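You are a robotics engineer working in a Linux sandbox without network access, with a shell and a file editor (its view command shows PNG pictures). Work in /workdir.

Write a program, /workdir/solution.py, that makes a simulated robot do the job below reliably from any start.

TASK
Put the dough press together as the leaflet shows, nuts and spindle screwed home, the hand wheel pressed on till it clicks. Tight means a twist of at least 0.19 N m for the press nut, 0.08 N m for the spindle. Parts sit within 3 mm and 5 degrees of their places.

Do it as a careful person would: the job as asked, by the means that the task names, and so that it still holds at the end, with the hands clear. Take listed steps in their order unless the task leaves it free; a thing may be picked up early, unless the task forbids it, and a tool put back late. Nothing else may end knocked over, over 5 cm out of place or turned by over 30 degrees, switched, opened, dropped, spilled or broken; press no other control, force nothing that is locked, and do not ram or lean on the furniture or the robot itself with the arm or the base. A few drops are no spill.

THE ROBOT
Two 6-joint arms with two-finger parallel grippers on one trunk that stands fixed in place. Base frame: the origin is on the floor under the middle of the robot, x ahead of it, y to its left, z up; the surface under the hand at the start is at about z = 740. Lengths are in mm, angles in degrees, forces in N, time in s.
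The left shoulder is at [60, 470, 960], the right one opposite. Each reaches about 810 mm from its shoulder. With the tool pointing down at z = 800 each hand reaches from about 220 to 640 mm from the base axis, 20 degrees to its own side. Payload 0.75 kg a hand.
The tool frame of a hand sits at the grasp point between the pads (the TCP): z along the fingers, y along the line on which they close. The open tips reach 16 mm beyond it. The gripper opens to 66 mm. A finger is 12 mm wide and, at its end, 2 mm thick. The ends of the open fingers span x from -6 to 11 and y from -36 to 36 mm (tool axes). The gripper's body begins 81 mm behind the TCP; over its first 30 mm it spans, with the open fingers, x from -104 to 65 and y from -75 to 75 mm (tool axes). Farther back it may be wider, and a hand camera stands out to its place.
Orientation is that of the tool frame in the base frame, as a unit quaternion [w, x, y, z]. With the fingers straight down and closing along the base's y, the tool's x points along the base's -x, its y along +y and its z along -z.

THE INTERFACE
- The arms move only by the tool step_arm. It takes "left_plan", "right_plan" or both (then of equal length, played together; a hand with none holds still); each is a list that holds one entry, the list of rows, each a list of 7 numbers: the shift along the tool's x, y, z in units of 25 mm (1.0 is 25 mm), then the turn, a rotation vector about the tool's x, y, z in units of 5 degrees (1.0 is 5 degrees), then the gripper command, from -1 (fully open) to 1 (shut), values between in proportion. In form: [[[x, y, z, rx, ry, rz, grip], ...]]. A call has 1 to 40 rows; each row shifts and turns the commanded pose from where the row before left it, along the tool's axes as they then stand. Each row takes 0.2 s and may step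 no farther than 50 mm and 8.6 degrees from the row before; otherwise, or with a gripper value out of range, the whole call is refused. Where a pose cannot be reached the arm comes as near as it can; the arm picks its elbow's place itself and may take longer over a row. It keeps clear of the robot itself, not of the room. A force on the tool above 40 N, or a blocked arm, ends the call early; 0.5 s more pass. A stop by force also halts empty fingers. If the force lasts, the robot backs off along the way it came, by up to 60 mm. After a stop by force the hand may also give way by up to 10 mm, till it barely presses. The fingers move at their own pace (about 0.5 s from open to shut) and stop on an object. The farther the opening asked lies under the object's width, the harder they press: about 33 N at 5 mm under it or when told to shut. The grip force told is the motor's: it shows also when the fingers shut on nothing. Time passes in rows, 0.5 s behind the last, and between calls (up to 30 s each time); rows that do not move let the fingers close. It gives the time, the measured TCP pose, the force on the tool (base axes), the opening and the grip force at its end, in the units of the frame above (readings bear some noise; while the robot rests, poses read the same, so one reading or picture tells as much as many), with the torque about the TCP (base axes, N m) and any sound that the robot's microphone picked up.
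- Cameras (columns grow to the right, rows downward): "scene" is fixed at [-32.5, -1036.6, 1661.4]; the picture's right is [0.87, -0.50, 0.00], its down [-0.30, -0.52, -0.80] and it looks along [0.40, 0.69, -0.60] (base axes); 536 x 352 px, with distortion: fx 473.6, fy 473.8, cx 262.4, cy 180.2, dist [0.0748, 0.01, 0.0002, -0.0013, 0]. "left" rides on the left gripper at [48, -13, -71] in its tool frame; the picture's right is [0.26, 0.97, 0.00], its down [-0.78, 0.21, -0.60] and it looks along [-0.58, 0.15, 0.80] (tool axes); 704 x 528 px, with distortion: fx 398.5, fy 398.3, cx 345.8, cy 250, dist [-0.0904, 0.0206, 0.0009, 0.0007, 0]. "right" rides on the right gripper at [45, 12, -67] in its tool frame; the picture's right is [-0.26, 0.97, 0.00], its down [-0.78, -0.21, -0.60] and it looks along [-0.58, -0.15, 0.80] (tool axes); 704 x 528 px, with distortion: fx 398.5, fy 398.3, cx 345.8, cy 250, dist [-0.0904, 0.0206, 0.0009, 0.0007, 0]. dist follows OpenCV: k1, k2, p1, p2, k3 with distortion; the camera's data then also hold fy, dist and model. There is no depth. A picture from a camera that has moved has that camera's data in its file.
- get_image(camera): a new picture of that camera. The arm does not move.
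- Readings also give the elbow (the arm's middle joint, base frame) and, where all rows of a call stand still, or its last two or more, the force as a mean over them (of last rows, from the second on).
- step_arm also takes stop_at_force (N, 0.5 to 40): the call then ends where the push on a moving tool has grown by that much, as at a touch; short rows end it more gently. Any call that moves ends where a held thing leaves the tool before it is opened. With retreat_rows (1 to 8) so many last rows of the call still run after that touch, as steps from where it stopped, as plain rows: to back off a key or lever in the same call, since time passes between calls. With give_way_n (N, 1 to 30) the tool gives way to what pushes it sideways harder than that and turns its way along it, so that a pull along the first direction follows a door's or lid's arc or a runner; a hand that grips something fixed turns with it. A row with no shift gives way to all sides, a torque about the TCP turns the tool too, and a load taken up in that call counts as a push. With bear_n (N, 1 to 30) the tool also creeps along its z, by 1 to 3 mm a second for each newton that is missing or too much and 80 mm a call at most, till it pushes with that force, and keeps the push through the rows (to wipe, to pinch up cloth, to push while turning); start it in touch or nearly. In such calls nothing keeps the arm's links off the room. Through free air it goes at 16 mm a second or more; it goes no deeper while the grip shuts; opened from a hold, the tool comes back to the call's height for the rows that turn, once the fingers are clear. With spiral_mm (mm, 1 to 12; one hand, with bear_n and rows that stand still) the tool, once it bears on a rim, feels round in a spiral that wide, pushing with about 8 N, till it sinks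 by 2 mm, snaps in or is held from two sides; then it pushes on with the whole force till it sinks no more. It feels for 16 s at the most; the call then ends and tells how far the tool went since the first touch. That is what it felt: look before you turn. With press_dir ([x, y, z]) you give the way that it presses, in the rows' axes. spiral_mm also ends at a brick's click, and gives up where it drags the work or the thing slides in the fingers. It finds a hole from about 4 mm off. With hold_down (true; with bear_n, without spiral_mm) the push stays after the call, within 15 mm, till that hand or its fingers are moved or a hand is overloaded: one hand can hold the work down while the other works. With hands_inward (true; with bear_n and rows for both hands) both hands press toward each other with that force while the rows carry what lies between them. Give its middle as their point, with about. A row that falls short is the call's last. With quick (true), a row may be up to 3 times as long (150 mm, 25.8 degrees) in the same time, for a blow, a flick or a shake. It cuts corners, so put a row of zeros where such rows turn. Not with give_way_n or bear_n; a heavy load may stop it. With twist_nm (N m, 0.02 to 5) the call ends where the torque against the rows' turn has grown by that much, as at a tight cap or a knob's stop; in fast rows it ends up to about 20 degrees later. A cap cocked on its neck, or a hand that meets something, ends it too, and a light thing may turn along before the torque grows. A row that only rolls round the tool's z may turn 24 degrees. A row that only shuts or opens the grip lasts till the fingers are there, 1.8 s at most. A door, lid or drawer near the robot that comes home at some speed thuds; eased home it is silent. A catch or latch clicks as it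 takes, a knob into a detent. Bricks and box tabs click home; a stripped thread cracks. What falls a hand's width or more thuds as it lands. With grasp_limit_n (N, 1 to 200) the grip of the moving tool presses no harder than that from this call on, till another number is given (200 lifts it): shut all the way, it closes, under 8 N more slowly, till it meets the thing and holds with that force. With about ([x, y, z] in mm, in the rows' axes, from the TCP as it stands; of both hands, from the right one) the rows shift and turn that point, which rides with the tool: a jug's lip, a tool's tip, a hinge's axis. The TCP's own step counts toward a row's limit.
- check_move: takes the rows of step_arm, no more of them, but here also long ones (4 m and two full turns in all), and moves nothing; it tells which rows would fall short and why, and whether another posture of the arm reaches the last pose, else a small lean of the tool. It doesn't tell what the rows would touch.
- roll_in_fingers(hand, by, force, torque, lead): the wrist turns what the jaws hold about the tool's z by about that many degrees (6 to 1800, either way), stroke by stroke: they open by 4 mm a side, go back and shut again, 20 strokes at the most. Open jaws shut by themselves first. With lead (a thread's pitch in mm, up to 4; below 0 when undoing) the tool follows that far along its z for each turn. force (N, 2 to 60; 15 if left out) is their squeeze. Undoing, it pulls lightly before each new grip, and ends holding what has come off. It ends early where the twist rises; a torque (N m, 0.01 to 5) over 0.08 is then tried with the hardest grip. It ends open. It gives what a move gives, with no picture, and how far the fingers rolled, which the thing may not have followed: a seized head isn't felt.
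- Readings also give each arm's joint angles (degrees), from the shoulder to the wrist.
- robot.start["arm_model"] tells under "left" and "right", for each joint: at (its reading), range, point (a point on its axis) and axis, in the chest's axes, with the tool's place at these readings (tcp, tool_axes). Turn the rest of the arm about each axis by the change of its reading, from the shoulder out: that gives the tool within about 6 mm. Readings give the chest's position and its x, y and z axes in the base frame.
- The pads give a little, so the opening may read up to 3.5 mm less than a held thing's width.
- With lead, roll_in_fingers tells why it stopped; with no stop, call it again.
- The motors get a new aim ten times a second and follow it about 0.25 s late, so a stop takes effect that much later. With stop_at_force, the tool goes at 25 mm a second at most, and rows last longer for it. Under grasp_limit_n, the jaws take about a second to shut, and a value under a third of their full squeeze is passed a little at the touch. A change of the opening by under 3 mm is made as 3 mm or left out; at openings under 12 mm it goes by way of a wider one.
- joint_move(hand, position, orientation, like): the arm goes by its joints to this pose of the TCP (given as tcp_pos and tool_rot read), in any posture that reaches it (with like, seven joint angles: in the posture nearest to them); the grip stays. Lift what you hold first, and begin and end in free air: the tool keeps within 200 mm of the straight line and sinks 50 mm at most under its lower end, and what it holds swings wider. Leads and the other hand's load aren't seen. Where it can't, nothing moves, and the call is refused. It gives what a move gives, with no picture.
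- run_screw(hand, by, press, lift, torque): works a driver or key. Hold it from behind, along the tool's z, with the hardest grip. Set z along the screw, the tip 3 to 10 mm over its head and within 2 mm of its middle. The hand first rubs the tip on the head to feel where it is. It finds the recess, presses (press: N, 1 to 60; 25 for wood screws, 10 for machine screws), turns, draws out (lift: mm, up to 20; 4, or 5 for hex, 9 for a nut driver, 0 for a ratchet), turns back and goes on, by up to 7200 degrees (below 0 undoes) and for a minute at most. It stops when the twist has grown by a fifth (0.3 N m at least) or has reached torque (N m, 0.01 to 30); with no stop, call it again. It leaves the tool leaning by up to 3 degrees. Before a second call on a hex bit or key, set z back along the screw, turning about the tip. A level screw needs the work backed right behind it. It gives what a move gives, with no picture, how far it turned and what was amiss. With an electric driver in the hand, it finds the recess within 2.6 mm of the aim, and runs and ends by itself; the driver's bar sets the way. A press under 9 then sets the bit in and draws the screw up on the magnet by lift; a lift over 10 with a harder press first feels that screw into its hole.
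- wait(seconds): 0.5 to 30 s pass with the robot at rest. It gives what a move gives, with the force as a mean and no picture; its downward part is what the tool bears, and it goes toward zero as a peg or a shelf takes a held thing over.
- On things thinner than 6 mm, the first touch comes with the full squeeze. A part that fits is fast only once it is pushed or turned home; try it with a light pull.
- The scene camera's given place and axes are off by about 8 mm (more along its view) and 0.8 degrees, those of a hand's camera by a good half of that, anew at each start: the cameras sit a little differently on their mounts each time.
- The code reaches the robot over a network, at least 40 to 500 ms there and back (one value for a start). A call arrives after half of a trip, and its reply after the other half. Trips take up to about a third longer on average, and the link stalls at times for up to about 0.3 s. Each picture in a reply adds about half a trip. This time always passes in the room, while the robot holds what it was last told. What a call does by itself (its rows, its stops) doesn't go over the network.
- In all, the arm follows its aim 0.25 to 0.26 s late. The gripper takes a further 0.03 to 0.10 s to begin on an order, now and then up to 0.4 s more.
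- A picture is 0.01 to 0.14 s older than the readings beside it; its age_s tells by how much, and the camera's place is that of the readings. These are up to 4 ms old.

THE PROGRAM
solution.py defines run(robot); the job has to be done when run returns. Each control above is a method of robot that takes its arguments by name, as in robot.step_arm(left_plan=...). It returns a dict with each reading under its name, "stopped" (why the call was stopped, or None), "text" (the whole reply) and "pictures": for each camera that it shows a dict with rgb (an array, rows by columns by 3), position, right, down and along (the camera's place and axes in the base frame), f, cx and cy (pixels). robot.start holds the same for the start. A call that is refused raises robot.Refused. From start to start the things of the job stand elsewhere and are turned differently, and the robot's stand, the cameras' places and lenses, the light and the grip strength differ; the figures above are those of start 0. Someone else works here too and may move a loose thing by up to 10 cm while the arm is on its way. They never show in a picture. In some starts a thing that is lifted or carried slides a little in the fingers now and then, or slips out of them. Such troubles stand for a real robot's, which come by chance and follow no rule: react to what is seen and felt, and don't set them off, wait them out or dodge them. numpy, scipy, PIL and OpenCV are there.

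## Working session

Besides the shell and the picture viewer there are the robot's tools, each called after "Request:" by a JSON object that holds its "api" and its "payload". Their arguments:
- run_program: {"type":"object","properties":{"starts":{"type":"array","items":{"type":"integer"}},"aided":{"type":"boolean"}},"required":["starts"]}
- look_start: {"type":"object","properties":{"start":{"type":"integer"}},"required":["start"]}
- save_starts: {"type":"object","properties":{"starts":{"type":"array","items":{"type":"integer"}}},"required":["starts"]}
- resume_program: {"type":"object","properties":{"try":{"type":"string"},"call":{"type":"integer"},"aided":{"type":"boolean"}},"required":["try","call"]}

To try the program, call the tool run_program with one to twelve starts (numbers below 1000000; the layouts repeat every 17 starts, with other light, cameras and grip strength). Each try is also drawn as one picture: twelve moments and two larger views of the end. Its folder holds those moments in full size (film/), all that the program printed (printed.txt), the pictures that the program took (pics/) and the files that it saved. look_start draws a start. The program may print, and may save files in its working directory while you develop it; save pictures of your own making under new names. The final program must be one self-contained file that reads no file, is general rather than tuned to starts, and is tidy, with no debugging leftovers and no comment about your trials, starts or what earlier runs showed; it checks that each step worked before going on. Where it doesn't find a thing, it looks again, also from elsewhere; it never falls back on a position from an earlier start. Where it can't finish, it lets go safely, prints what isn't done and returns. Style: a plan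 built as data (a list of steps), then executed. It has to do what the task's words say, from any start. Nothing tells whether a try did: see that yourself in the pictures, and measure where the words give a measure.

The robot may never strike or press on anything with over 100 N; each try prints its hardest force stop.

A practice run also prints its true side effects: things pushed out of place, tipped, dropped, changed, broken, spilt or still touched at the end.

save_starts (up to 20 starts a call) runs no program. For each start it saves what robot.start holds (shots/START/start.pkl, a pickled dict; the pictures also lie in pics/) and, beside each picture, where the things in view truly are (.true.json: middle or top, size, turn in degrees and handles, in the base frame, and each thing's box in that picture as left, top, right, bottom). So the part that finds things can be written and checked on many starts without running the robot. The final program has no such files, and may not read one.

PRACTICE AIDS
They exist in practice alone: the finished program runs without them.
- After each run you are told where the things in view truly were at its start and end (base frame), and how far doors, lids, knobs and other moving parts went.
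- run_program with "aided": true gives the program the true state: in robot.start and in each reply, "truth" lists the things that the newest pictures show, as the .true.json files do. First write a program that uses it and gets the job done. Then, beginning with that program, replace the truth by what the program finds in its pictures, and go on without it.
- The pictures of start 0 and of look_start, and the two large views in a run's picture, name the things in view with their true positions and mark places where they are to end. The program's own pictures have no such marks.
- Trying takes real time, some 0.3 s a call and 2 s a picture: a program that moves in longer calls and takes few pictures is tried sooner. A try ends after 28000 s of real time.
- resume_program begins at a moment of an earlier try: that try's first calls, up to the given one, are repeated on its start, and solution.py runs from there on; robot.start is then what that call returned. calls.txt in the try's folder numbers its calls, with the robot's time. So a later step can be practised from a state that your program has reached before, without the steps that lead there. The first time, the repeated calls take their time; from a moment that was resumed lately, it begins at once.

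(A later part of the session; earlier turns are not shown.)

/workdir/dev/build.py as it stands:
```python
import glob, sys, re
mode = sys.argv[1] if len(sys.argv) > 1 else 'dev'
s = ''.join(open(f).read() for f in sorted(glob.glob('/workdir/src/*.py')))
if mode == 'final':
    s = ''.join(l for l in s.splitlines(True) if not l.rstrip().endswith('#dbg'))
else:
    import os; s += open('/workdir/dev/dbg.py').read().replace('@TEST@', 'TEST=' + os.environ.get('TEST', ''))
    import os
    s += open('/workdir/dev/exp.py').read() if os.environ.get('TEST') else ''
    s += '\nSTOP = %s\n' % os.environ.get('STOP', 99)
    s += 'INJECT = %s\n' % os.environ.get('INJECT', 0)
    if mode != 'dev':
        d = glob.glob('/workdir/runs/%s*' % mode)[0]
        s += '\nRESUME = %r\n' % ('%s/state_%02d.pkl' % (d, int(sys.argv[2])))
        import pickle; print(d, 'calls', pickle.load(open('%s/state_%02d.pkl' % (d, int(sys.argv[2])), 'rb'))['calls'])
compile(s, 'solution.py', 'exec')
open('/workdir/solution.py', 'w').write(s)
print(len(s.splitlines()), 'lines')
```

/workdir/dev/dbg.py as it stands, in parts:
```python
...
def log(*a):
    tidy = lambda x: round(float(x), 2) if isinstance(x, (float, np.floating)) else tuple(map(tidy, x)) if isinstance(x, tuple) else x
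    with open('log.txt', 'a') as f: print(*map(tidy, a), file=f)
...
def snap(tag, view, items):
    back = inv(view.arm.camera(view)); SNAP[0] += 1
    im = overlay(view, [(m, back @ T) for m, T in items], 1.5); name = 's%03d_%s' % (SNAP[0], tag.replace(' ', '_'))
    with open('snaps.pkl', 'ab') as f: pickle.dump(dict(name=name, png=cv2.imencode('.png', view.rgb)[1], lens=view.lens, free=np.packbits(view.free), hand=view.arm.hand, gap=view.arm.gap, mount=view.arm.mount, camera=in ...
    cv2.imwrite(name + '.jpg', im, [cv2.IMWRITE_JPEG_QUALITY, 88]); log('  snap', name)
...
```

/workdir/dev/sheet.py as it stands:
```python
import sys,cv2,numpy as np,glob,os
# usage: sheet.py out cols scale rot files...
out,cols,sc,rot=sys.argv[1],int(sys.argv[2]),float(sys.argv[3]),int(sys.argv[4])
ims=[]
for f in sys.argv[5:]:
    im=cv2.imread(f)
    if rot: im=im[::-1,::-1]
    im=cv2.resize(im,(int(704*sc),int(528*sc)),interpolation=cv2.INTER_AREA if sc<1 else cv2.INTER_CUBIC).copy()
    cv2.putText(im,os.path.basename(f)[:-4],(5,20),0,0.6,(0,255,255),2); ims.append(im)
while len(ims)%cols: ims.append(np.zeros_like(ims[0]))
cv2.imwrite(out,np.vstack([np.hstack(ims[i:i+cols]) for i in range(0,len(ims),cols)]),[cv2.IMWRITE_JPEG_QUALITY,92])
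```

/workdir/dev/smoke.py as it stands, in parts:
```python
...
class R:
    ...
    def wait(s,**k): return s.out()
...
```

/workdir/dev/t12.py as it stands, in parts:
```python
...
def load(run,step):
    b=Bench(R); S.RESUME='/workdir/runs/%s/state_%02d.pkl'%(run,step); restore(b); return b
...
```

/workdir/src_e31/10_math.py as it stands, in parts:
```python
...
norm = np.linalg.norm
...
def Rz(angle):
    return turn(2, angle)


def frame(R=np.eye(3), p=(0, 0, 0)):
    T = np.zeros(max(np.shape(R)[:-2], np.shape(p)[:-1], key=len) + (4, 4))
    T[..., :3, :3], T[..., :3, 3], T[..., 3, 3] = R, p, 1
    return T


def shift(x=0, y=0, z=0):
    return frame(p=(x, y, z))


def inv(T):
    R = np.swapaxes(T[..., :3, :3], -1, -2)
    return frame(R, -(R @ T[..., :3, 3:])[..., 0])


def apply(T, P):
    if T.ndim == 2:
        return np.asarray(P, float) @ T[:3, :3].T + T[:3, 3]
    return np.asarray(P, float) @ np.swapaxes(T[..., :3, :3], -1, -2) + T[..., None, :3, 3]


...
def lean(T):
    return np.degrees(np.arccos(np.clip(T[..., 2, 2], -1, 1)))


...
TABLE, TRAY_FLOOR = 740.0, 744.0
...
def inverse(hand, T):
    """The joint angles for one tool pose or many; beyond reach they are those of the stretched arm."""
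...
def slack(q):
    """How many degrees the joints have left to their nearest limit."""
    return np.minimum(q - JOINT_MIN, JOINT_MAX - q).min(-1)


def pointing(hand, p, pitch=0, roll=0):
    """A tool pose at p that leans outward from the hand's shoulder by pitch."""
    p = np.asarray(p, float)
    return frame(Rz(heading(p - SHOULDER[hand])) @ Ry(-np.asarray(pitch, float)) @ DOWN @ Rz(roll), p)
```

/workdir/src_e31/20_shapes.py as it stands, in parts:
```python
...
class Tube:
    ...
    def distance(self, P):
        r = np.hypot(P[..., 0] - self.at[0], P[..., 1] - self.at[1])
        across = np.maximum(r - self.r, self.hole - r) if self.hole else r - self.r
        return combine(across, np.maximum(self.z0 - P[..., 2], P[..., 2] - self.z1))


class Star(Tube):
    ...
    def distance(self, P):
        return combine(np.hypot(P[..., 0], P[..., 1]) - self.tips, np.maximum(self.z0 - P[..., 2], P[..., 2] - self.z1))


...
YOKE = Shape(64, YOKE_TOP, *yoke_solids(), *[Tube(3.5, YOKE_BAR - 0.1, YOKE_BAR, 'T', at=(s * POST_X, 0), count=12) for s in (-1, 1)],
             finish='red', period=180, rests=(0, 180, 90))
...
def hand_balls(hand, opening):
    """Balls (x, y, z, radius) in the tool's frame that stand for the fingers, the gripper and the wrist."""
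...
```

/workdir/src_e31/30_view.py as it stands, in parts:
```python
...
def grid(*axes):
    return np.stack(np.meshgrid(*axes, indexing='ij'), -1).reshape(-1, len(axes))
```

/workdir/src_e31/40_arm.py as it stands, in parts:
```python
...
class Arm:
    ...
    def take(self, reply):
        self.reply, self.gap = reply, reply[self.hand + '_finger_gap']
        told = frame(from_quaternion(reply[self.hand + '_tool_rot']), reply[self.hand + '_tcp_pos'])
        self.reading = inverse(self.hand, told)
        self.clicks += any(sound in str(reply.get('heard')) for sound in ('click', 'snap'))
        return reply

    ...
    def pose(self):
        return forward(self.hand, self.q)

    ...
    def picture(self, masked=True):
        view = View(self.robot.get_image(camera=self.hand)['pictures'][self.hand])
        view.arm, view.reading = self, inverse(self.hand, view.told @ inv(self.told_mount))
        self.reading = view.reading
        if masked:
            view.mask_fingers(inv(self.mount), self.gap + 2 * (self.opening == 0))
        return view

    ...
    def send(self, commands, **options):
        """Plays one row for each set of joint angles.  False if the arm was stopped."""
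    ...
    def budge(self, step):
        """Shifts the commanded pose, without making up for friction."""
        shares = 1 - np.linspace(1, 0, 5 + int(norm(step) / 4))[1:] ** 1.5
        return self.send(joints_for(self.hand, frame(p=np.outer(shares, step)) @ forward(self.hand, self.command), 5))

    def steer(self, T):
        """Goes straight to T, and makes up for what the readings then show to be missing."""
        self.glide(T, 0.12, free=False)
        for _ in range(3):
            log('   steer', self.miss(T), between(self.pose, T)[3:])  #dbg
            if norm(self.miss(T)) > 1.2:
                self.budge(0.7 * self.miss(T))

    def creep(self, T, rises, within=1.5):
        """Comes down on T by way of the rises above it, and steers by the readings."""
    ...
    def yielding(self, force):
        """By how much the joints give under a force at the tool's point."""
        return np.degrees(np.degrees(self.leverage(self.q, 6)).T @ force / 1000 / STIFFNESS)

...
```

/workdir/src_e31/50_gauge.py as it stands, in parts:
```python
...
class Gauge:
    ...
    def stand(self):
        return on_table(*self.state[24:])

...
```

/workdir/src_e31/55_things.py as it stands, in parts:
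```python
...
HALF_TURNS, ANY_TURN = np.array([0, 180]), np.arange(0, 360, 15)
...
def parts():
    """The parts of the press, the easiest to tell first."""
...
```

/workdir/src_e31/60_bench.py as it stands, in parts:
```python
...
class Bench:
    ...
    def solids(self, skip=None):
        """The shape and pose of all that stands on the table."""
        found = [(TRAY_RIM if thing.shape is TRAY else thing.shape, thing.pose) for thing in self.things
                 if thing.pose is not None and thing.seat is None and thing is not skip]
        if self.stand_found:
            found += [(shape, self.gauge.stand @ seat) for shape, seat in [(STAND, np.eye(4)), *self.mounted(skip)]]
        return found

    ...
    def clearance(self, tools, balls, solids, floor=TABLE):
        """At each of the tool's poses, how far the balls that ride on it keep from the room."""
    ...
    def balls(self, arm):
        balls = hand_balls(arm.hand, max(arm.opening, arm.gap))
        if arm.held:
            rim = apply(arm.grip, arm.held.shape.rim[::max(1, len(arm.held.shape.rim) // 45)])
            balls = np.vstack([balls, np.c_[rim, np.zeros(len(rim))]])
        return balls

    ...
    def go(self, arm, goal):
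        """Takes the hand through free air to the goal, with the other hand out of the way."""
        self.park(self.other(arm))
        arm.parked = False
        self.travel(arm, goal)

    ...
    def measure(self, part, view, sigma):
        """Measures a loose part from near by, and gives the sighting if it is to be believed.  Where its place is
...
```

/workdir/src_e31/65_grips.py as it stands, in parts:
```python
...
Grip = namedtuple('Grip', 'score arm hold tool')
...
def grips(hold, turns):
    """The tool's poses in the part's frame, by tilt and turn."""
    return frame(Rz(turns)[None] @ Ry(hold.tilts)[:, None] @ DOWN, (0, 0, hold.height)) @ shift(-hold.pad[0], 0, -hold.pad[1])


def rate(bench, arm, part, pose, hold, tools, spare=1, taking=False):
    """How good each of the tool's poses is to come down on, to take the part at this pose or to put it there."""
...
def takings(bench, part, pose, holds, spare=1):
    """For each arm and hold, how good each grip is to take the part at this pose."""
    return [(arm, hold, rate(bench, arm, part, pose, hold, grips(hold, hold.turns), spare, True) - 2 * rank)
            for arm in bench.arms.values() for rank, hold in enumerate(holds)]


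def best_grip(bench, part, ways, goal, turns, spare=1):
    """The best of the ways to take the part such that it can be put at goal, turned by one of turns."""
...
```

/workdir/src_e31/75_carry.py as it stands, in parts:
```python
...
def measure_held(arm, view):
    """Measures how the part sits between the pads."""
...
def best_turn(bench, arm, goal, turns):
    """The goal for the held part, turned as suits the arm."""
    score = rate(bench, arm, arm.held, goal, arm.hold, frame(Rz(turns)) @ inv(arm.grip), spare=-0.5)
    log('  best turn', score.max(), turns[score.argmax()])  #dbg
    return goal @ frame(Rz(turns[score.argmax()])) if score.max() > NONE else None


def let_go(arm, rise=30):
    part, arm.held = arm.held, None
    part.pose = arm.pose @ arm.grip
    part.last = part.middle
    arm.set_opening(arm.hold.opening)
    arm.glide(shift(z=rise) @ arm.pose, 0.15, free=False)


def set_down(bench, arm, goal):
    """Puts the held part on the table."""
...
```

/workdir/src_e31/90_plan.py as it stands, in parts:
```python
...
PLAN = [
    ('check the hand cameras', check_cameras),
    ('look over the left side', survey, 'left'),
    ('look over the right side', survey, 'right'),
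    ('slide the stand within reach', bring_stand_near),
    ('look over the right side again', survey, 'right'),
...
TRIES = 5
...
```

```bash
cd /workdir; cat > dev/exp.py <<'EOF'
def truth_now(arm):
    v = arm.picture(); return v, {t['name']: t for t in TRUTH.get('now') or []}
def tell(bench, arm, tag):
    v, tr = truth_now(arm)
    log('EXP', tag, 't', arm.reply['t'], [(a.hand, a.pose[:3, 3].round(1).tolist(), arm.reply[a.hand + '_contact_force']) for a in bench.arms.values() if not a.parked], 'gap', arm.gap, [(k, tr[k]['centre'], tr[k].get('yaw')) for k in ('yoke', 'yoke tray') if k in tr])
    if arm.held: measure_held(arm, v)
    snap(tag, v, [(YOKE, arm.pose @ arm.grip)] if arm.held else [])
    return tr
def bar_grip(bench, arm, part, along):
    hold = part.holds[0]._replace(height=9, pad=(3.5, 12))
    tools = shift(x=along) @ grips(hold, hold.turns)
    trays = [t.pose for t in bench.trays]
    for t in bench.trays: t.pose = None
    sc = rate(bench, arm, part, part.pose, hold, tools, 0, True)
    for t, p in zip(bench.trays, trays): t.pose = p
    k = np.unravel_index(sc.argmax(), sc.shape); log('EXP grip', arm.hand, sc.max(), hold.tilts[k[0]], hold.turns[k[1]])
    return Grip(0, arm, hold, tools[k])
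def take_low(bench, part, grip):
    glide = grip.arm.glide
    grip.arm.glide = lambda T, *a, **k: True if grip.arm.held else glide(T, *a, **k)
    try: return take(bench, part, grip)
    finally: del grip.arm.glide
def experiment(bench):
    part, right, left = bench.parts['yoke'], bench.arms['right'], bench.arms['left']
    tray = bench.trays[1]
    out = np.sign(part.pose[1, 0])
    for _ in range(3):
        before = part.pose
        if take_low(bench, part, bar_grip(bench, right, part, -14 * out)): break
    rel = inv(right.pose @ right.grip) @ tray.pose
    Y = right.pose @ right.grip
    goal = frame(Y[:3, :3], (525, -85, Y[2, 3] + 4))
    right.glide(shift(z=4) @ right.pose, 0.1, free=False)
    right.glide(goal @ inv(right.grip), 0.15, free=False)
    right.glide(shift(z=-6) @ right.pose, 0.1, free=False)
    tell(bench, right, 'dragged')
    let_go(right, 45)
    bench.measure(part, right.picture(), 5)
    tray.pose = part.pose @ rel
    log('EXP tray', tray.pose[:3, 3])
    out = np.sign(part.pose[1, 0])
    spot = apply(part.pose, (-26 * out, 0, 0)) + (-32, 0, 0); spot[2] = TRAY_FLOOR
    T = pointing('right', spot, 25) @ shift(z=-16)
    right.opening = 0
    bench.go(right, shift(z=20) @ T)
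    right.creep(T, (10, 3))
    right.glide(shift(z=-3) @ T, 0.05, free=False)
    park, bench.park = bench.park, lambda arm: None
    for _ in range(3):
        g = bar_grip(bench, left, part, 48 * out)
        mine, theirs = bench.balls(right), hand_balls('left', 36)
        log('EXP apart', (norm(apply(right.pose, mine[:, :3])[:, None] - apply(part.pose @ g.tool, theirs[:, :3]), axis=-1) - mine[:, 3:] - theirs[:, 3]).min())
        if take_low(bench, part, g): break
    tell(bench, left, 'gripped')
    rest, lrest = right.command.copy(), left.command.copy()
    for force in (8, 16, 22, 28, 34, 40):
        right.send(np.linspace(right.command, rest + right.yielding((0, 0, -min(force + 4, 32))), 4)[1:])
        left.send(np.linspace(left.command, lrest + left.yielding((0, 0, force)), 6)[1:])
        left.take(bench.robot.wait(seconds=4)); right.take(left.reply)
        tr = tell(bench, left, 'pull%d' % force)
        if tr['yoke']['centre'][2] - tr['yoke tray']['centre'][2] > 25: break
    right.send(np.linspace(right.command, rest, 4)[1:])
    tell(bench, left, 'eased')
PLAN[10:] = [('experiment', experiment)]; TRIES = 1
EOF
TEST=1 python dev/build.py 026_start64 10 && python dev/smoke.py | tail -2
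```

```text
/workdir/runs/026_start64 calls 290
2316 lines
unused: ['sys']
unused methods: []Traceback (most recent call last):
  File "/workdir/dev/smoke.py", line 36, in <module>
    g['run'](R())
    ~~~~~~~~^^^^^
  File "/workdir/solution.py", line 2247, in run
    plain_run(robot)
    ~~~~~~~~~^^^^^^^
  File "/workdir/solution.py", line 2153, in run
    if attempt(bench, *steps[0]):
       ~~~~~~~^^^^^^^^^^^^^^^^^^
  File "/workdir/solution.py", line 2120, in attempt
    action(bench, *arguments)
    ~~~~~~^^^^^^^^^^^^^^^^^^^
  File "/workdir/solution.py", line 2276, in experiment
    if take_low(bench, part, bar_grip(bench, right, part, -14 * out)): break
                             ~~~~~~~~^^^^^^^^^^^^^^^^^^^^^^^^^^^^^^^
  File "/workdir/solution.py", line 2261, in bar_grip
    sc = rate(bench, arm, part, part.pose, hold, tools, 0, True)
  File "/workdir/solution.py", line 1339, in rate
    balls, solids, floor = hand_balls(arm.hand, hold.opening), bench.solids(part), part.shape.lowest(pose) - 4
                                                                                   ~~~~~~~~~~~~~~~~~^^^^^^
  File "/workdir/solution.py", line 317, in lowest
    return apply(T, self.rim)[:, 2].min()
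           ~~~~~^^^^^^^^^^^^^
  File "/workdir/solution.py", line 57, in apply
    if T.ndim == 2:
       ^^^^^^
AttributeError: 'NoneType' object has no attribute 'ndim'
```

```bash
cd /workdir; sed -n 618,647p runs/026_start64/log.txt | cut -c1-220; grep "find yoke" runs/026_start64/log.txt | head -5 | cut -c1-250; sed -i 's/^    tray = bench.trays\[1\]$/    tray = bench.trays[1]\n    if part.pose is None: bench.look_for(part)/' dev/exp.py; TEST=1 python dev/build.py 026_start64 10 && python dev/smoke.py | tail -2
```

```text
=== STEP 10 put the yoke on the studs t 530.7 cpu 46.72 calls 290
 fetch yoke 12.05 ('right', 24, 20.0, array([ 33.,  57.,  55., -13.,  51.,  37.]))
  route left [ 320.  430. 1020.] cost 0.0 room 26.11 1 1
    send 14 534.8 lag [ 0.34  1.05  0.26 -0.01 -0.54 -0.11] 
  route right [ 601.69 -164.93  819.85] cost 0.44 room 30.0 1 3
    send 16 538.7 lag [-0.06  0.07  0.72  0.31 -0.21 -0.17] 
  loose yoke 0 (0.87, 0.95, 1.82, 209.7) [-3.21  4.4   4.37 -0.19 -0.03 -0.18]
  find yoke [([598.0, -168.0, 747.0], 0, 0.87, 0.95, 1.81, 209.69), ([598.0, -168.0, 747.0], 0, 0.87, 0.95, 1.81, 209.69)]
  snap s049_yoke
    send 8 542.1 lag [0.24 0.3  0.27 0.02 0.06 0.08] 
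  loose yoke 0 (0.85, 0.93, 1.78, 225.78) [-0.02  0.14  0.12 -0.11  0.01 -0.1 ]
  snap s050_yoke
   creep 6.9 [ 0.04 -1.13 -4.69]
    send 4 544.1 lag [ 0.2   0.17  0.54 -0.01 -0.09  0.09] 
   creep 3 [-0.    0.53 -4.58]
    send 4 545.7 lag [ 0.13  0.38  0.56  0.14  0.02 -0.04] 
   creep 0.5 [ 0.78  1.23 -0.88]
    send 4 547.2 lag [ 0.1   0.27  0.89  0.08 -0.03 -0.  ] 
   creep 0.5 [0.99 1.42 0.44]
    send 4 548.7 lag [ 0.03  0.28  1.14  0.13 -0.22 -0.04] 
   creep 0.5 [0.69 1.3  1.94]
    send 3 550.2 lag [ 0.11  0.33  0.99 -0.1  -0.1   0.25] 
  closed yoke 23.4 28.9 [ 0.88 -0.9   0.82  0.28  0.42  0.15]
    send 7 552.4 lag [ 0.19  2.77  0.83  0.18 -0.5   0.04] 
  held yoke 0.82 205.89 [ 0.13 -1.02 -0.16 -2.6  -0.67  0.21]
  snap s051_held
  best turn 8.54 0
  route right [289.31   5.02 965.12] cost 2.4 room 20.07 11 3
    send 23 556.2 lag [-22.98  17.63 -18.37 -10.63   3.09  36.98] ['heard: thud', 'stopped in row 10 (right hand): the held thing left the tool; the commanded pose is now the measured one']
TROUBLE the yoke slipped out of the fingers
  find yoke [([612.0, -160.0, 742.0], 0, 0.84, 0.96, 1.79, 115.61), ([610.0, -161.0, 745.0], 0, 0.83, 0.96, 1.79, 116.4), ([609.0, -161.0, 745.0], 0, 0.82, 0.96, 1.77, 129.84)]
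  find yoke [([603.0, -165.0, 743.0], 0, 0.84, 0.96, 1.79, 116.05), ([600.0, -166.0, 745.0], 0, 0.83, 0.95, 1.77, 133.19), ([601.0, -165.0, 743.0], 0, 0.82, 0.96, 1.77, 130.87)]
  find yoke [([598.0, -168.0, 747.0], 0, 0.87, 0.95, 1.81, 209.69), ([598.0, -168.0, 747.0], 0, 0.87, 0.95, 1.81, 209.69)]
  find yoke [([575.0, -134.0, 745.0], 0, 0.84, 0.96, 1.79, 181.92), ([575.0, -134.0, 745.0], 0, 0.84, 0.96, 1.79, 181.97), ([575.0, -134.0, 745.0], 0, 0.83, 0.96, 1.78, 181.86)]
  find yoke [([574.0, -135.0, 747.0], 0, 0.86, 0.96, 1.81, 215.96), ([574.0, -135.0, 747.0], 1, 0.86, 0.93, 1.71, 216.11), ([574.0, -135.0, 759.0], 180, 0.79, 0.93, 1.68, 141.99)]
/workdir/runs/026_start64 calls 290
2317 lines
unused: ['sys']
unused methods: []Traceback (most recent call last):
  File "/workdir/dev/smoke.py", line 36, in <module>
    g['run'](R())
    ~~~~~~~~^^^^^
  File "/workdir/solution.py", line 2247, in run
    plain_run(robot)
    ~~~~~~~~~^^^^^^^
  File "/workdir/solution.py", line 2153, in run
    if attempt(bench, *steps[0]):
       ~~~~~~~^^^^^^^^^^^^^^^^^^
  File "/workdir/solution.py", line 2120, in attempt
    action(bench, *arguments)
    ~~~~~~^^^^^^^^^^^^^^^^^^^
  File "/workdir/solution.py", line 2277, in experiment
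    if take_low(bench, part, bar_grip(bench, right, part, -14 * out)): break
                             ~~~~~~~~^^^^^^^^^^^^^^^^^^^^^^^^^^^^^^^
  File "/workdir/solution.py", line 2261, in bar_grip
    sc = rate(bench, arm, part, part.pose, hold, tools, 0, True)
  File "/workdir/solution.py", line 1339, in rate
    balls, solids, floor = hand_balls(arm.hand, hold.opening), bench.solids(part), part.shape.lowest(pose) - 4
                                                                                   ~~~~~~~~~~~~~~~~~^^^^^^
  File "/workdir/solution.py", line 317, in lowest
    return apply(T, self.rim)[:, 2].min()
           ~~~~~^^^^^^^^^^^^^
  File "/workdir/solution.py", line 57, in apply
    if T.ndim == 2:
       ^^^^^^
AttributeError: 'NoneType' object has no attribute 'ndim'
```

Request:
{"api": "resume_program", "payload": {"try": "026_start64", "call": 290, "aided": true}}

```text
start 64: the program crashed; ended at 605 s after 37 calls; force stops 0; side effects: pr tray is still touched; picture: runs/028_start64/film.png
truly, at the start (base frame, mm): press stand middle [411.0, -28.0, 823.0], turned -68.0 degrees; ribbon die middle [450.0, 304.0, 752.0], turned 111.0 degrees; noodle die middle [488.0, 188.0, 752.0], turned -1.0 degrees; press barrel middle [595.0, 271.0, 773.0], turned -29.0 degrees; piston middle [396.0, 203.0, 776.0], turned 41.0 degrees; yoke middle [605.0, -167.0, 755.0], turned -92.0 degrees; press nut middle [412.0, -229.0, 751.0], turned -53.0 degrees; press nut middle [271.0, -241.0, 747.0], turned -91.0 degrees; spindle middle [524.0, -380.0, 754.0], turned 145.0 degrees; hand wheel middle [505.0, -303.0, 752.0], turned 113.0 degrees; yoke tray middle [516.0, -280.0, 752.0], turned -92.0 degrees; barrel tray middle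 [509.0, 231.0, 747.0], turned -89.0 degrees
truly, at the end (base frame, mm): press stand middle [294.0, 31.0, 823.0], turned 166.0 degrees; ribbon die middle [305.0, 70.0, 762.0], turned -14.0 degrees; press barrel middle [287.0, 1.0, 835.0], turned -56.0 degrees; piston middle [287.0, 1.0, 843.0], turned 14.0 degrees; yoke middle [535.0, -94.0, 755.0], turned -88.0 degrees; press nut middle [347.0, -168.0, 751.0], turned -49.0 degrees; press nut middle [271.0, -241.0, 747.0], turned -91.0 degrees; hand wheel middle [445.0, -236.0, 752.0], turned 117.0 degrees; yoke tray middle [454.0, -213.0, 752.0], turned -88.0 degrees; press leaflet middle [780.0, -10.0, 873.0], turned -90.0 degrees; barrel tray middle [517.0, 232.0, 747.0], turned -87.0 degrees
Traceback (most recent call last):
  File "solution.py", line 2247, in run
    plain_run(robot)
    ~~~~~~~~~^^^^^^^
  File "solution.py", line 2153, in run
    if attempt(bench, *steps[0]):
       ~~~~~~~^^^^^^^^^^^^^^^^^^
  File "solution.py", line 2120, in attempt
    action(bench, *arguments)
    ~~~~~~^^^^^^^^^^^^^^^^^^^
  File "solution.py", line 2298, in experiment
    g = bar_grip(bench, left, part, 48 * out)
  File "solution.py", line 2261, in bar_grip
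    sc = rate(bench, arm, part, part.pose, hold, tools, 0, True)
  File "solution.py", line 1339, in rate
    balls, solids, floor = hand_balls(arm.hand, hold.opening), bench.solids(part), part.shape.lowest(pose) - 4
                                                                                   ~~~~~~~~~~~~~~~~~^^^^^^
  File "solution.py", line 317, in lowest
    return apply(T, self.rim)[:, 2].min()
           ~~~~~^^^^^^^^^^^^^
  File "solution.py", line 57, in apply
    if T.ndim == 2:
       ^^^^^^
AttributeError: 'NoneType' object has no attribute 'ndim'
```

```bash
cd /workdir; cut -c1-230 runs/028_start64/log.txt | tail -42; ls runs/028_start64/*.jpg; python dev/sheet.py /tmp/a.jpg 2 0.6 0 $(ls runs/028_start64/*.jpg | tail -4)
```

```text
EXP dragged t 560.5 [('right', [535.2, -108.5, 769.4], [-4.5, -3.7, 8.9])] gap 25.4 [('yoke', [532.0, -97.0, 755.0], -88.0), ('yoke tray', [451.0, -216.0, 752.0], -88.0)]
  held yoke 0.81 196.91 [-0.29  0.19  0.18  0.29  0.46  0.54]
  snap s004_dragged
    send 3 562.5 lag [ 0.04  0.34  0.48  0.05 -0.07 -0.13] 
    send 11 565.5 lag [ 0.09  2.58  0.4  -0.02  0.24 -0.09] 
  loose yoke 0 (0.81, 0.95, 1.76, 206.24) [ 0.51  0.29 -0.13  0.17  0.19  0.  ]
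  snap s005_yoke
EXP tray [ 455.21 -210.64  741.44]
  route right [ 498.3  -123.77  778.5 ] cost 2.8 room 30.0 7 9
    send 21 571.1 lag [ 0.01  0.36 -0.15 -0.39  0.58  0.43] 
   creep 10 [ -0.38  -1.05 -11.87]
    send 6 573.0 lag [ 0.06  0.33 -0.16 -0.38  0.6   0.33] 
   creep 3 [ 0.05 -0.59 -9.65]
    send 5 574.7 lag [ 0.04  0.31 -0.2   0.04  0.74 -0.14] 
   creep 3 [ 0.2  -0.28 -2.17]
    send 4 576.3 lag [ 0.06  0.22 -0.13  0.18  0.61 -0.23] 
   creep 3 [ 0.14 -0.53 -1.08]
    send 6 578.2 lag [-0.02 -0.22  0.56 -0.42  0.45  0.37] 
EXP grip left -100.0 -25 0
EXP apart -53.39
  route left [533.28 -47.38 823.45] cost 0.8 room 30.0 1 5
    send 24 583.7 lag [ 0.23  1.62 -0.54  0.02  0.42 -0.15] 
  loose yoke 0 (0.71, 0.5, 1.21, 154.56) [ 3.66 -1.96 -1.52  0.09  0.06  0.24]
  find yoke []
  snap s006_yoke
    send 9 587.2 lag [ 0.16  1.79  0.08 -0.13  0.    0.03] 
  loose yoke 0 (0.87, 0.86, 1.73, 142.0) [ 0.37  0.17 -0.18  0.11  0.05 -0.06]
  snap s007_yoke
   creep 11.14 [ -4.39   3.07 -29.98]
    send 10 590.5 lag [ 0.07  2.45 -0.67 -0.05  0.41  0.02] 
   creep 3 [ -1.65  -0.76 -11.09]
    send 6 592.4 lag [ 0.01  1.56 -0.34 -0.24  0.4   0.17] 
   creep 0.5 [ -2.11   0.13 -13.52]
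    send 6 594.4 lag [-0.11  0.99 -0.82 -0.31  0.37 -0.09] 
   creep 0.5 [ -3.96   2.   -13.12]
    send 6 596.3 lag [-0.24  0.33 -1.04 -0.38  0.17 -0.06] 
   creep 0.5 [ -4.44   2.71 -12.69]
    send 6 598.2 lag [-0.35 -0.22 -1.5  -0.51  0.19 -0.19] 
    send 3 599.8 lag [ 0.14  0.36 -1.24  0.1   0.19 -0.31] 
  closed yoke 0.0 22.9 [ 3.52  2.93 -5.53 33.49 41.27 -0.58]
    send 3 601.3 lag [-0.75 -0.24 -1.38 -0.19 -0.49 -0.34] 
    send 13 604.6 lag [ 0.15  2.93  0.25  0.23  0.32 -0.09] 
runs/028_start64/s001_yoke.jpg
runs/028_start64/s002_yoke.jpg
runs/028_start64/s003_held.jpg
runs/028_start64/s004_dragged.jpg
runs/028_start64/s005_yoke.jpg
runs/028_start64/s006_yoke.jpg
runs/028_start64/s007_yoke.jpg
```

View /tmp/a.jpg

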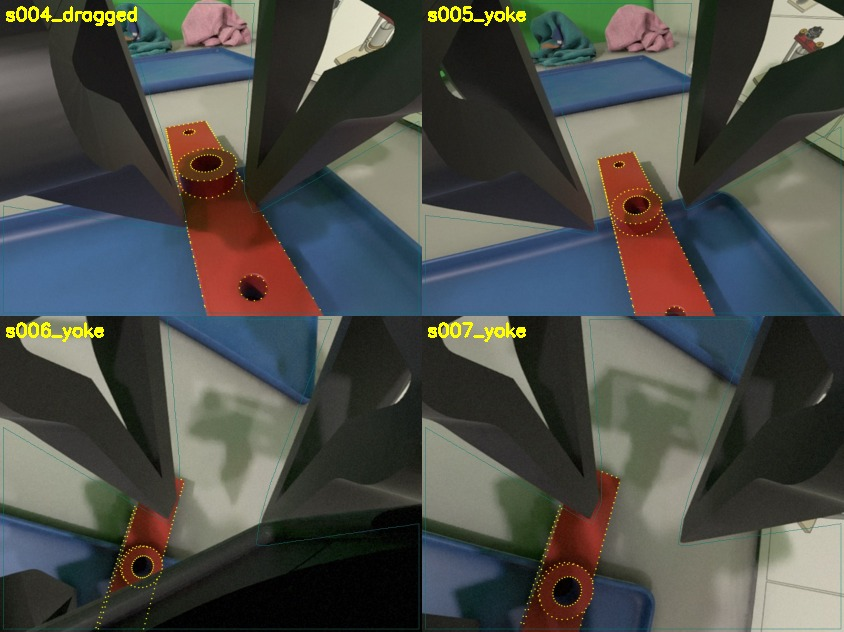

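```bash
cd /workdir; cat dev/t12.py | head -30; cat > dev/t30.py <<'EOF'
import sys; sys.argv=['x']
exec(open('/workdir/dev/t12.py').read().split("if __name__")[0])
b=load('026_start64',10)
globals().update({k:v for k,v in g.items() if not k.startswith('__')})
part,tray=b.parts['yoke'],b.trays[1]; left,right=b.arms['left'],b.arms['right']
print(part.pose[:3,3],tray.pose[:3,3],b.gauge.stand[:3,3],b.far_edge)
rel=inv(part.pose)@tray.pose; out=np.sign(part.pose[1,0]); Y0=part.pose.copy()
hold=part.holds[0]._replace(height=7,pad=(3.5,12))
for t in b.things:
    if t.hand=='right' and t is not part: t.pose=None
for d in (0,15,30,45):
  for x in (440,470,500,530):
    for y in (-140,-110,-80,-50,-20):
      Y=frame(Rz(d)@Y0[:3,:3],(x,y,745)); T=Y@rel
      rim=apply(T,grid(np.linspace(-140,140,15),np.linspace(-125,125,15),[5]))
      room=min(s.distance(apply(inv(P),rim)).min() for s,P in b.solids(part))
      if room<5 or rim[:,0].max()>680: continue
      tools=shift(x=50*out)@grips(hold,hold.turns)
      sc=rate(b,left,part,Y,hold,tools,0,True); k=np.unravel_index(sc.argmax(),sc.shape)
      print(d,x,y,round(room),round(sc.max(),1),hold.tilts[k[0]],hold.turns[k[1]])
EOF
python dev/t30.py 2>&1 | tail -50
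```

```text
import sys,pickle,time,os; sys.path.insert(0,'/workdir'); os.chdir('/tmp')
import solution as S
from solution import *
S.log=lambda *a: print(*a)
class R:
    start=pickle.load(open('/workdir/shots/0/start.pkl','rb'))
    class Refused(Exception): pass
def load(run,step):
    b=Bench(R); S.RESUME='/workdir/runs/%s/state_%02d.pkl'%(run,step); restore(b); return b
if __name__=='__main__':
  for run in ('017_start34','017_start39','017_start36'):
    b=load(run,11); seat=PLAN[11][2]; part=b.parts['spindle']
    g=best_grip(b,part,part.pose,b.gauge.stand@shift(z=seat.stop)@seat.place,seat.turns,part.holds[1:2],b.arms.values())
    print(run,g.score,b.gauge.state[24:])
    if g.score==NONE: continue
    arm=g.arm; arm.held,arm.hold,arm.grip,arm.opening=part,g.hold,inv(g.tool),0; part.pose=None; arm.gap=22
    goal=best_turn(b,arm,shift(z=seat.stop)@b.gauge.stand@seat.place,seat.turns)
    print(arm.hand,'grip[0,2]',arm.grip[0,2],'tilt',np.degrees(np.arctan2(g.tool[2,0],-g.tool[2,2])))
    arm.reading=inverse(arm.hand,shift(z=seat.entry-seat.stop+10)@goal@inv(arm.grip))-arm.error[:6]; arm.parked=False
    t=time.process_time(); Ts=side_views(b,arm); print(time.process_time()-t)
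    h=b.other(arm)
    for T in Ts:
        t=time.process_time(); b.route(h,T); h.reading=inverse(h.hand,T); print('   ',h.reading.round(),round(time.process_time()-t,2))
Traceback (most recent call last):
  File "/workdir/dev/t30.py", line 4, in <module>
    globals().update({k:v for k,v in g.items() if not k.startswith('__')})
                                     ^
NameError: name 'g' is not defined
```

```bash
cd /workdir; sed -i '/^globals/d' dev/t30.py; python dev/t30.py 2>&1 | tail -70 | paste - - -
```

```text
[ 602.72 -164.89  743.1 ] [ 517.47 -285.53  742.25] [297.05  35.8  740.  ] 669.4775127707234	0 440 -140 76 2.0 40 0	0 440 -110 46 3.5 35 0
0 440 -80 16 5.1 -25 180	0 470 -140 77 -4.6 45 0	0 470 -110 48 2.1 40 0
0 470 -80 19 3.6 40 0	0 500 -140 78 -100.0 -25 0	0 500 -110 48 -100.0 -25 0
0 500 -80 18 1.8 35 0	0 530 -140 79 -100.0 -25 0	0 530 -110 49 -100.0 -25 0
0 530 -80 21 -100.0 -25 0	15 440 -140 96 3.4 40 0	15 440 -110 67 5.0 -25 180
15 440 -80 39 5.5 -15 180	15 440 -50 9 4.7 25 0	15 470 -140 104 2.2 40 0
15 470 -110 76 3.8 40 0	15 470 -80 47 5.2 -25 180	15 470 -50 20 6.3 -20 180
15 500 -140 113 0.6 40 0	15 500 -110 84 2.5 40 0	15 500 -80 56 3.7 35 0
15 500 -50 27 5.2 -25 180	15 530 -140 121 -100.0 -25 0	15 530 -110 93 0.8 40 0
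15 530 -80 64 2.1 35 0	15 530 -50 36 3.8 40 0	15 530 -20 8 5.0 -25 180
30 440 -140 108 3.7 -25 180	30 440 -110 83 2.4 -15 180	30 440 -80 57 6.6 -20 180
30 440 -50 33 6.3 -5 180	30 440 -20 10 4.9 5 180	30 470 -140 124 -100.0 -25 0
30 470 -110 99 4.4 -25 180	30 470 -80 73 6.1 -25 180	30 470 -50 47 6.6 -15 180
30 470 -20 23 7.4 -10 180	30 500 -140 140 0.8 40 0	30 500 -110 114 2.0 40 0
30 500 -80 89 4.8 -25 180	30 500 -50 63 6.1 -25 180	30 500 -20 37 6.8 -15 180
45 440 -140 113 2.8 -25 180	45 440 -110 93 -1.0 -20 180	45 440 -80 72 -100.0 -25 0
45 440 -50 51 4.1 5 0	45 440 -20 31 7.2 0 180	
```

```bash
cd /workdir; python - <<'EOF'
s=open('dev/exp.py').read()
s=s.replace("goal = frame(Y[:3, :3], (525, -85, Y[2, 3] + 4))","goal = frame(Rz(20) @ Y[:3, :3], (492, -45, Y[2, 3] + 4))")
s=s.replace("spot = apply(part.pose, (-26 * out, 0, 0)) + (-32, 0, 0)","spot = apply(part.pose, (-40 * out, 30 * out, 0))")
s=s.replace("hold = part.holds[0]._replace(height=9, pad=(3.5, 12))","hold = part.holds[0]._replace(height=9 if abs(along) < 30 else 5, pad=(3.5, 11))")
s=s.replace("        g = bar_grip(bench, left, part, 48 * out)","        if part.pose is None: return\n        g = bar_grip(bench, left, part, 50 * out)")
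open('dev/exp.py','w').write(s)
EOF
cat >> dev/t30.py <<'EOF'
Y=frame(Rz(20)@Y0[:3,:3],(495,-52,745)); T=Y@rel
hold=part.holds[0]._replace(height=5,pad=(3.5,11)); tools=shift(x=50*out)@grips(hold,hold.turns)
sc=rate(b,left,part,Y,hold,tools,0,True); k=np.unravel_index(sc.argmax(),sc.shape); print('G',sc.max(),hold.tilts[k[0]],hold.turns[k[1]])
for side in (-1,1):
  for pitch in (10,25,35):
    spot=apply(Y,(-40*out,30*side*out,0)); P=pointing('right',spot,pitch)@shift(z=-16); mine,theirs=hand_balls('right',0),hand_balls('left',36)
    print('G',side,pitch,spot,slack(inverse('right',P)),[(norm(apply(P,mine[:,:3])[:,None]-apply(shift(z=z)@Y@tools[k],theirs[:,:3]),axis=-1)-mine[:,3:]-theirs[:,3]).min().round() for z in (0,40,80)])
EOF
python dev/t30.py | grep ^G
```

```text
G 3.3954992433027473 -25 180
G -1 10 [537.74 -77.95 745.02] 3.42429300521664 [np.float64(-1.0), np.float64(1.0), np.float64(5.0)]
G -1 25 [537.74 -77.95 745.02] 14.315073271269341 [np.float64(10.0), np.float64(20.0), np.float64(19.0)]
G -1 35 [537.74 -77.95 745.02] 1.0954005133126046 [np.float64(5.0), np.float64(17.0), np.float64(28.0)]
G 1 10 [ 482.06 -100.3   744.94] 16.81640136954924 [np.float64(-9.0), np.float64(13.0), np.float64(29.0)]
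G 1 25 [ 482.06 -100.3   744.94] 9.087623050089029 [np.float64(-10.0), np.float64(5.0), np.float64(36.0)]
G 1 35 [ 482.06 -100.3   744.94] -8.101599251636816 [np.float64(7.0), np.float64(18.0), np.float64(44.0)]
```

```bash
cd /workdir; sed -i 's/(-40 \* out, 30 \* out, 0)/(-42 * out, -30 * out, 0)/' dev/exp.py; TEST=1 python dev/build.py 026_start64 10 | head -1
```

```text
/workdir/runs/026_start64 calls 290
```

Request:
{"api": "resume_program", "payload": {"try": "026_start64", "call": 290, "aided": true}}

```text
start 64: the program ran to its end; ended at 666 s after 71 calls; force stops 6, the hardest at 41 N; side effects: pr yoke is still touched; picture: runs/029_start64/film.png
truly, at the start (base frame, mm): press stand middle [411.0, -28.0, 823.0], turned -68.0 degrees; ribbon die middle [450.0, 304.0, 752.0], turned 111.0 degrees; noodle die middle [488.0, 188.0, 752.0], turned -1.0 degrees; press barrel middle [595.0, 271.0, 773.0], turned -29.0 degrees; piston middle [396.0, 203.0, 776.0], turned 41.0 degrees; yoke middle [605.0, -167.0, 755.0], turned -92.0 degrees; press nut middle [412.0, -229.0, 751.0], turned -53.0 degrees; press nut middle [271.0, -241.0, 747.0], turned -91.0 degrees; spindle middle [524.0, -380.0, 754.0], turned 145.0 degrees; hand wheel middle [505.0, -303.0, 752.0], turned 113.0 degrees; yoke tray middle [516.0, -280.0, 752.0], turned -92.0 degrees; barrel tray middle [509.0, 231.0, 747.0], turned -89.0 degrees
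truly, at the end (base frame, mm): press stand middle [294.0, 31.0, 823.0], turned 166.0 degrees; ribbon die middle [305.0, 70.0, 762.0], turned -14.0 degrees; press barrel middle [287.0, 1.0, 835.0], turned -56.0 degrees; piston middle [287.0, 1.0, 843.0], turned 14.0 degrees; yoke middle [472.0, -7.0, 777.0], turned -65.0 degrees; press nut middle [326.0, -148.0, 767.0], turned -26.0 degrees; press nut middle [271.0, -241.0, 747.0], turned -91.0 degrees; hand wheel middle [443.0, -172.0, 761.0], turned 139.0 degrees; yoke tray middle [443.0, -148.0, 763.0], turned -65.0 degrees; barrel tray middle [517.0, 232.0, 747.0], turned -87.0 degrees; press leaflet middle [780.0, -10.0, 873.0], turned -90.0 degrees
Trying to clear the hands: the left arm is held up
The press is put together.
```

```bash
cd /workdir; grep -E "EXP|closed|held|stopped" runs/029_start64/log.txt | cut -c1-290; python dev/sheet.py /tmp/a.jpg 3 0.5 0 $(ls runs/029_start64/*.jpg | tail -9)
```

```text
EXP grip right 3.54 25 180
  closed yoke 25.4 28.6 [-1.1  -0.43  1.88  0.35 -0.19  0.03]
  held yoke 0.81 158.0 [ 0.92 -0.19  0.43 -0.31 -0.42  0.14]
  snap s003_held
EXP dragged t 563.8 [('right', [501.8, -72.6, 761.7], [1.1, -0.1, 11.4])] gap 25.4 [('yoke', [489.0, -54.0, 755.0], -68.0), ('yoke tray', [453.0, -193.0, 752.0], -68.0)]
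  held yoke 0.81 157.0 [-0.   -0.    0.27 -0.26 -0.22 -0.04]
EXP tray [ 456.4  -188.18  740.81]
EXP grip left 3.75 -25 180
EXP apart 12.84
  closed yoke 25.7 28.9 [ 2.01 -0.3   1.5   0.04  0.25 -0.22]
  held yoke 0.71 163.88 [ 0.68  0.01  0.24 -0.19 -0.02  0.02]
  snap s008_held
EXP gripped t 601.9 [('left', [473.5, 1.3, 759.3], [-1.8, 3.8, 5.1]), ('right', [534.0, -81.1, 762.7], [-5.7, -4.5, 6.6])] gap 25.7 [('yoke', [490.0, -53.0, 755.0], -68.0), ('yoke tray', [454.0, -193.0, 752.0], -68.0)]
  held yoke 0.73 162.91 [ 0.22  0.02  0.09 -0.12 -0.04  0.03]
EXP pull8 t 610.6 [('left', [474.4, -0.2, 759.4], [-4.5, 7.3, -1.9]), ('right', [536.3, -82.0, 762.6], [6.3, 3.7, 18.0])] gap 25.7 [('yoke', [491.0, -55.0, 755.0], -68.0), ('yoke tray', [455.0, -195.0, 752.0], -68.0)]
  held yoke 0.73 161.25 [ 0.28  0.16 -0.67 -0.19 -0.86 -0.15]
EXP pull16 t 618.9 [('left', [473.5, -3.2, 760.3], [-7.8, 10.1, -11.8]), ('right', [536.0, -84.7, 762.8], [1.5, -0.1, 27.6])] gap 25.7 [('yoke', [490.0, -58.0, 755.0], -68.0), ('yoke tray', [455.0, -198.0, 752.0], -68.0)]
  held yoke 0.74 158.85 [ 0.18  0.12 -1.14 -0.32 -1.11 -0.11]
EXP pull22 t 627.1 [('left', [472.3, -6.8, 760.9], [-11.1, 12.1, -17.4]), ('right', [535.3, -87.8, 762.8], [0.9, -0.9, 34.7])] gap 25.7 [('yoke', [489.0, -61.0, 755.0], -68.0), ('yoke tray', [455.0, -201.0, 752.0], -68.0)]
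  held yoke 0.74 157.26 [ 0.09  0.07 -0.8  -0.15 -0.68 -0.09]
    send 3 629.2 lag [-0.64 -3.99 -2.94 -0.05 -1.53 -0.32] ['stopped in row 3 (right hand): the force on the tool passed its limit at 41 N (the readings are from after the stop); the commanded pose is now the measured one']
EXP pull28 t 635.6 [('left', [474.0, -7.5, 761.8], [-2.6, 3.3, -4.3]), ('right', [537.0, -89.1, 763.5], [2.3, 0.6, 0.9])] gap 25.7 [('yoke', [491.0, -63.0, 756.0], -68.0), ('yoke tray', [456.0, -203.0, 752.0], -68.0)]
  held yoke 0.73 157.89 [ 0.06  0.02 -0.33 -0.09 -0.31 -0.04]
EXP pull34 t 643.8 [('left', [472.7, -9.0, 761.3], [-10.4, 11.5, -9.7]), ('right', [536.2, -90.2, 762.7], [12.6, 9.1, 30.9])] gap 25.7 [('yoke', [489.0, -64.0, 756.0], -67.0), ('yoke tray', [456.0, -204.0, 752.0], -67.0)]
  held yoke 0.73 156.15 [ 0.13  0.02 -0.16  0.03 -0.19  0.03]
EXP pull40 t 652.0 [('left', [473.2, -10.8, 762.0], [-5.2, 7.4, -14.7]), ('right', [536.8, -92.2, 762.8], [4.9, 1.7, 31.3])] gap 25.7 [('yoke', [490.0, -66.0, 756.0], -67.0), ('yoke tray', [456.0, -206.0, 752.0], -67.0)]
  held yoke 0.72 153.13 [ 0.2   0.42 -0.99 -0.2  -0.91 -0.45]
EXP eased t 652.0 [('left', [480.7, -11.9, 766.6], [-5.2, 7.4, -14.7]), ('right', [544.0, -88.6, 766.2], [4.9, 1.7, 31.3])] gap 25.7 [('yoke', [499.0, -67.0, 760.0], -67.0), ('yoke tray', [467.0, -208.0, 754.0], -67.0)]
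  held yoke 0.74 153.0 [-0.08  0.1  -1.9   0.11 -1.83 -0.19]
    send 33 658.5 lag [ 27.17  21.25 -44.5  -36.88  13.17  68.71] ['stopped in row 18 (left hand): the force on the tool passed its limit at 40 N (the readings are from after the stop); the commanded pose is now the measured one']
    send 10 660.5 lag [ 0.51 10.09  1.83  0.73 -6.42 -2.21] ['stopped in row 7 (left hand): the force on the tool passed its limit at 40 N (the readings are from after the stop); the commanded pose is now the measured one']
    send 23 662.2 lag [ 27.41  20.98 -47.17 -39.07  21.09  71.87] ['stopped in row 4 (left hand): the force on the tool passed its limit at 40 N (the readings are from after the stop); the commanded pose is now the measured one']
    send 10 664.0 lag [ 0.44  9.09  4.83  0.78 -9.55 -1.69] ['stopped in row 6 (left hand): the force on the tool passed its limit at 40 N (the readings are from after the stop); the commanded pose is now the measured one']
    send 23 665.7 lag [ 27.13  20.74 -50.13 -40.53  29.16  74.48] ['stopped in row 5 (left hand): the force on the tool passed its limit at 40 N (the readings are from after the stop); the commanded pose is now the measured one']
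TROUBLE the left arm is held up
```

View /tmp/a.jpg

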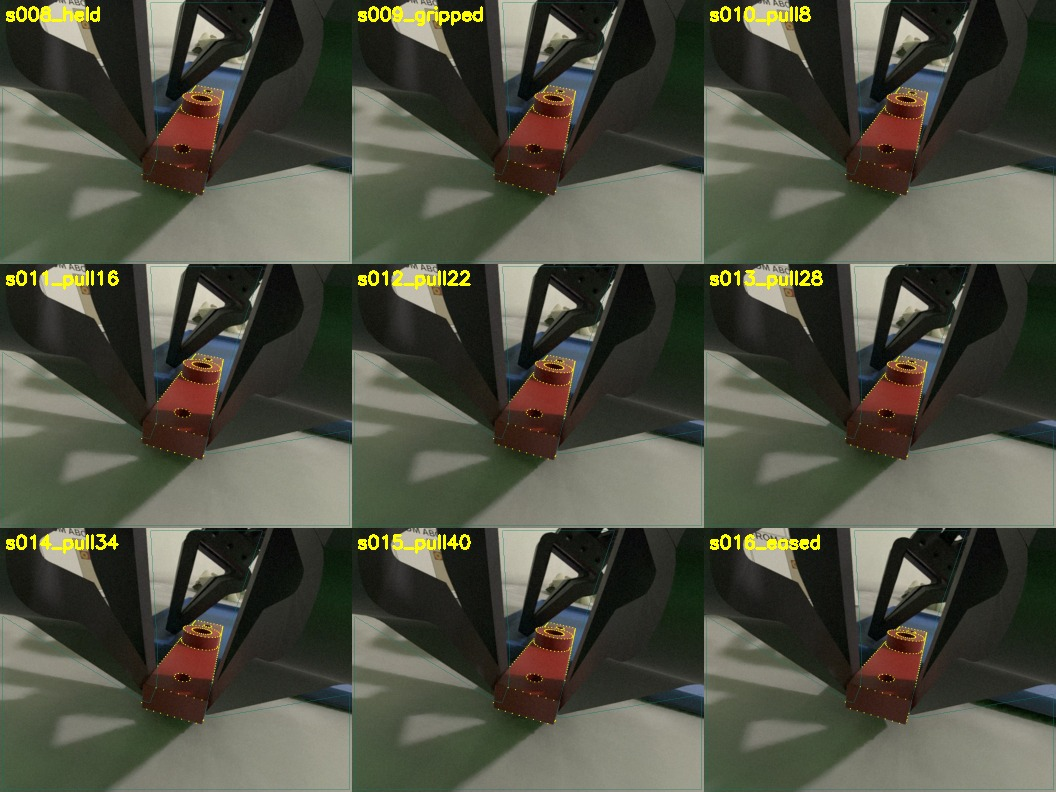

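```bash
cd /workdir; python - <<'EOF'
s=open('dev/exp.py').read()
s=s[:s.index('def experiment')]+'''def experiment(bench):
    part, right, left = bench.parts['yoke'], bench.arms['right'], bench.arms['left']
    tray, wheel = bench.trays[1], bench.parts['hand wheel']
    place = frame(p=(474, 10, TABLE))
    for _ in range(3):
        g = best_grip(bench, wheel, takings(bench, wheel, wheel.pose, wheel.grabs), place, ANY_TURN)
        if take(bench, wheel, g): break
    set_down(bench, g.arm, best_turn(bench, g.arm, place, ANY_TURN))
    W = wheel.pose[:3, 3]; log('EXP wheel', W)
    out = np.sign(part.pose[1, 0])
    for _ in range(3):
        if take_low(bench, part, bar_grip(bench, right, part, -14 * out)): break
    rel = inv(right.pose @ right.grip) @ tray.pose
    Y = right.pose @ right.grip
    R = Rz(20) @ Y[:3, :3]; d = R[:, 0] * out
    goal = frame(R, (W[0] - 62 * d[0], W[1] - 62 * d[1], Y[2, 3] + 4))
    right.glide(shift(z=4) @ right.pose, 0.1, free=False)
    right.glide(frame(p=-45 * d) @ goal @ inv(right.grip), 0.15, free=False)
    goal[2, 3] = 762
    right.steer(frame(p=-45 * d) @ goal @ inv(right.grip))
    tell(bench, right, 'raised')
    right.steer(goal @ inv(right.grip))
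    right.budge(np.array([0, 0, -10]))
    tell(bench, right, 'dragged')
    let_go(right, 45)
    part.dropped = True
    bench.measure(part, right.picture(), 4)
    tell(bench, right, 'free')
    tray.pose = part.pose @ rel
    best = None
    spots = {'right': apply(part.pose, (-27 * out, -28 * out, -1)), 'left': apply(part.pose, (-27 * out, 30 * out, -1))}
    Ts = {h: [pointing(h, spots[h], p, r) @ shift(z=-16) for p in range(10, 50, 5) for r in range(-90, 91, 30)] for h in spots}
    Ts = {h: [T for T in Ts[h] if slack(inverse(h, T)) > 5 and bench.clearance(T[None], hand_balls(h, 0)[24:], bench.solids())[0] > 2] for h in Ts}
    a, b = hand_balls('right', 0), hand_balls('left', 0)
    gap, Tr, Tl = max((((norm(apply(A, a[:, :3])[:, None] - apply(B, b[:, :3]), axis=-1) - a[:, 3:] - b[:, 3]).min(), A, B) for A in Ts['right'] for B in Ts['left']), key=lambda x: min(x[0], 15) + 0.05 * (lean(x[1]) + lean(x[2])))
    log('EXP apart', gap, lean(Tr), lean(Tl), spots)
    park, bench.park = bench.park, lambda arm: None
    for arm, T in ((right, Tr), (left, Tl)):
        arm.opening = 0
        bench.go(arm, shift(z=20) @ T)
        arm.creep(T, (10, 3))
        arm.glide(shift(z=-2) @ T, 0.05, free=False)
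    rests = {arm: arm.command.copy() for arm in (left, right)}
    force = {left: 0, right: 0}
    for k in range(9):
        for arm in (left, right):
            felt = norm(arm.reply[arm.hand + '_contact_force']) if k else 0
            if felt < 34:
                force[arm] += min(8, 36 - felt)
                arm.send(np.linspace(arm.command, rests[arm] + arm.yielding((0, 0, -force[arm])), 4)[1:])
        left.take(bench.robot.wait(seconds=5)); right.take(left.reply)
        tell(bench, right, 'press%d' % k)
    for arm in (left, right):
        arm.send(np.linspace(arm.command, rests[arm], 4)[1:])
    tell(bench, right, 'eased')
    for arm in (left, right):
        arm.glide(shift(z=60) @ arm.pose, 0.2, free=False)
    tell(bench, right, 'off')
    os._exit(0)
PLAN[10:] = [('experiment', experiment)]; TRIES = 1
'''
s=s.replace("    os._exit(0)\n","    bench.park = park\n")
open('dev/exp.py','w').write(s)
EOF
TEST=1 python dev/build.py 026_start64 10 | head -1
```

```text
/workdir/runs/026_start64 calls 290
```

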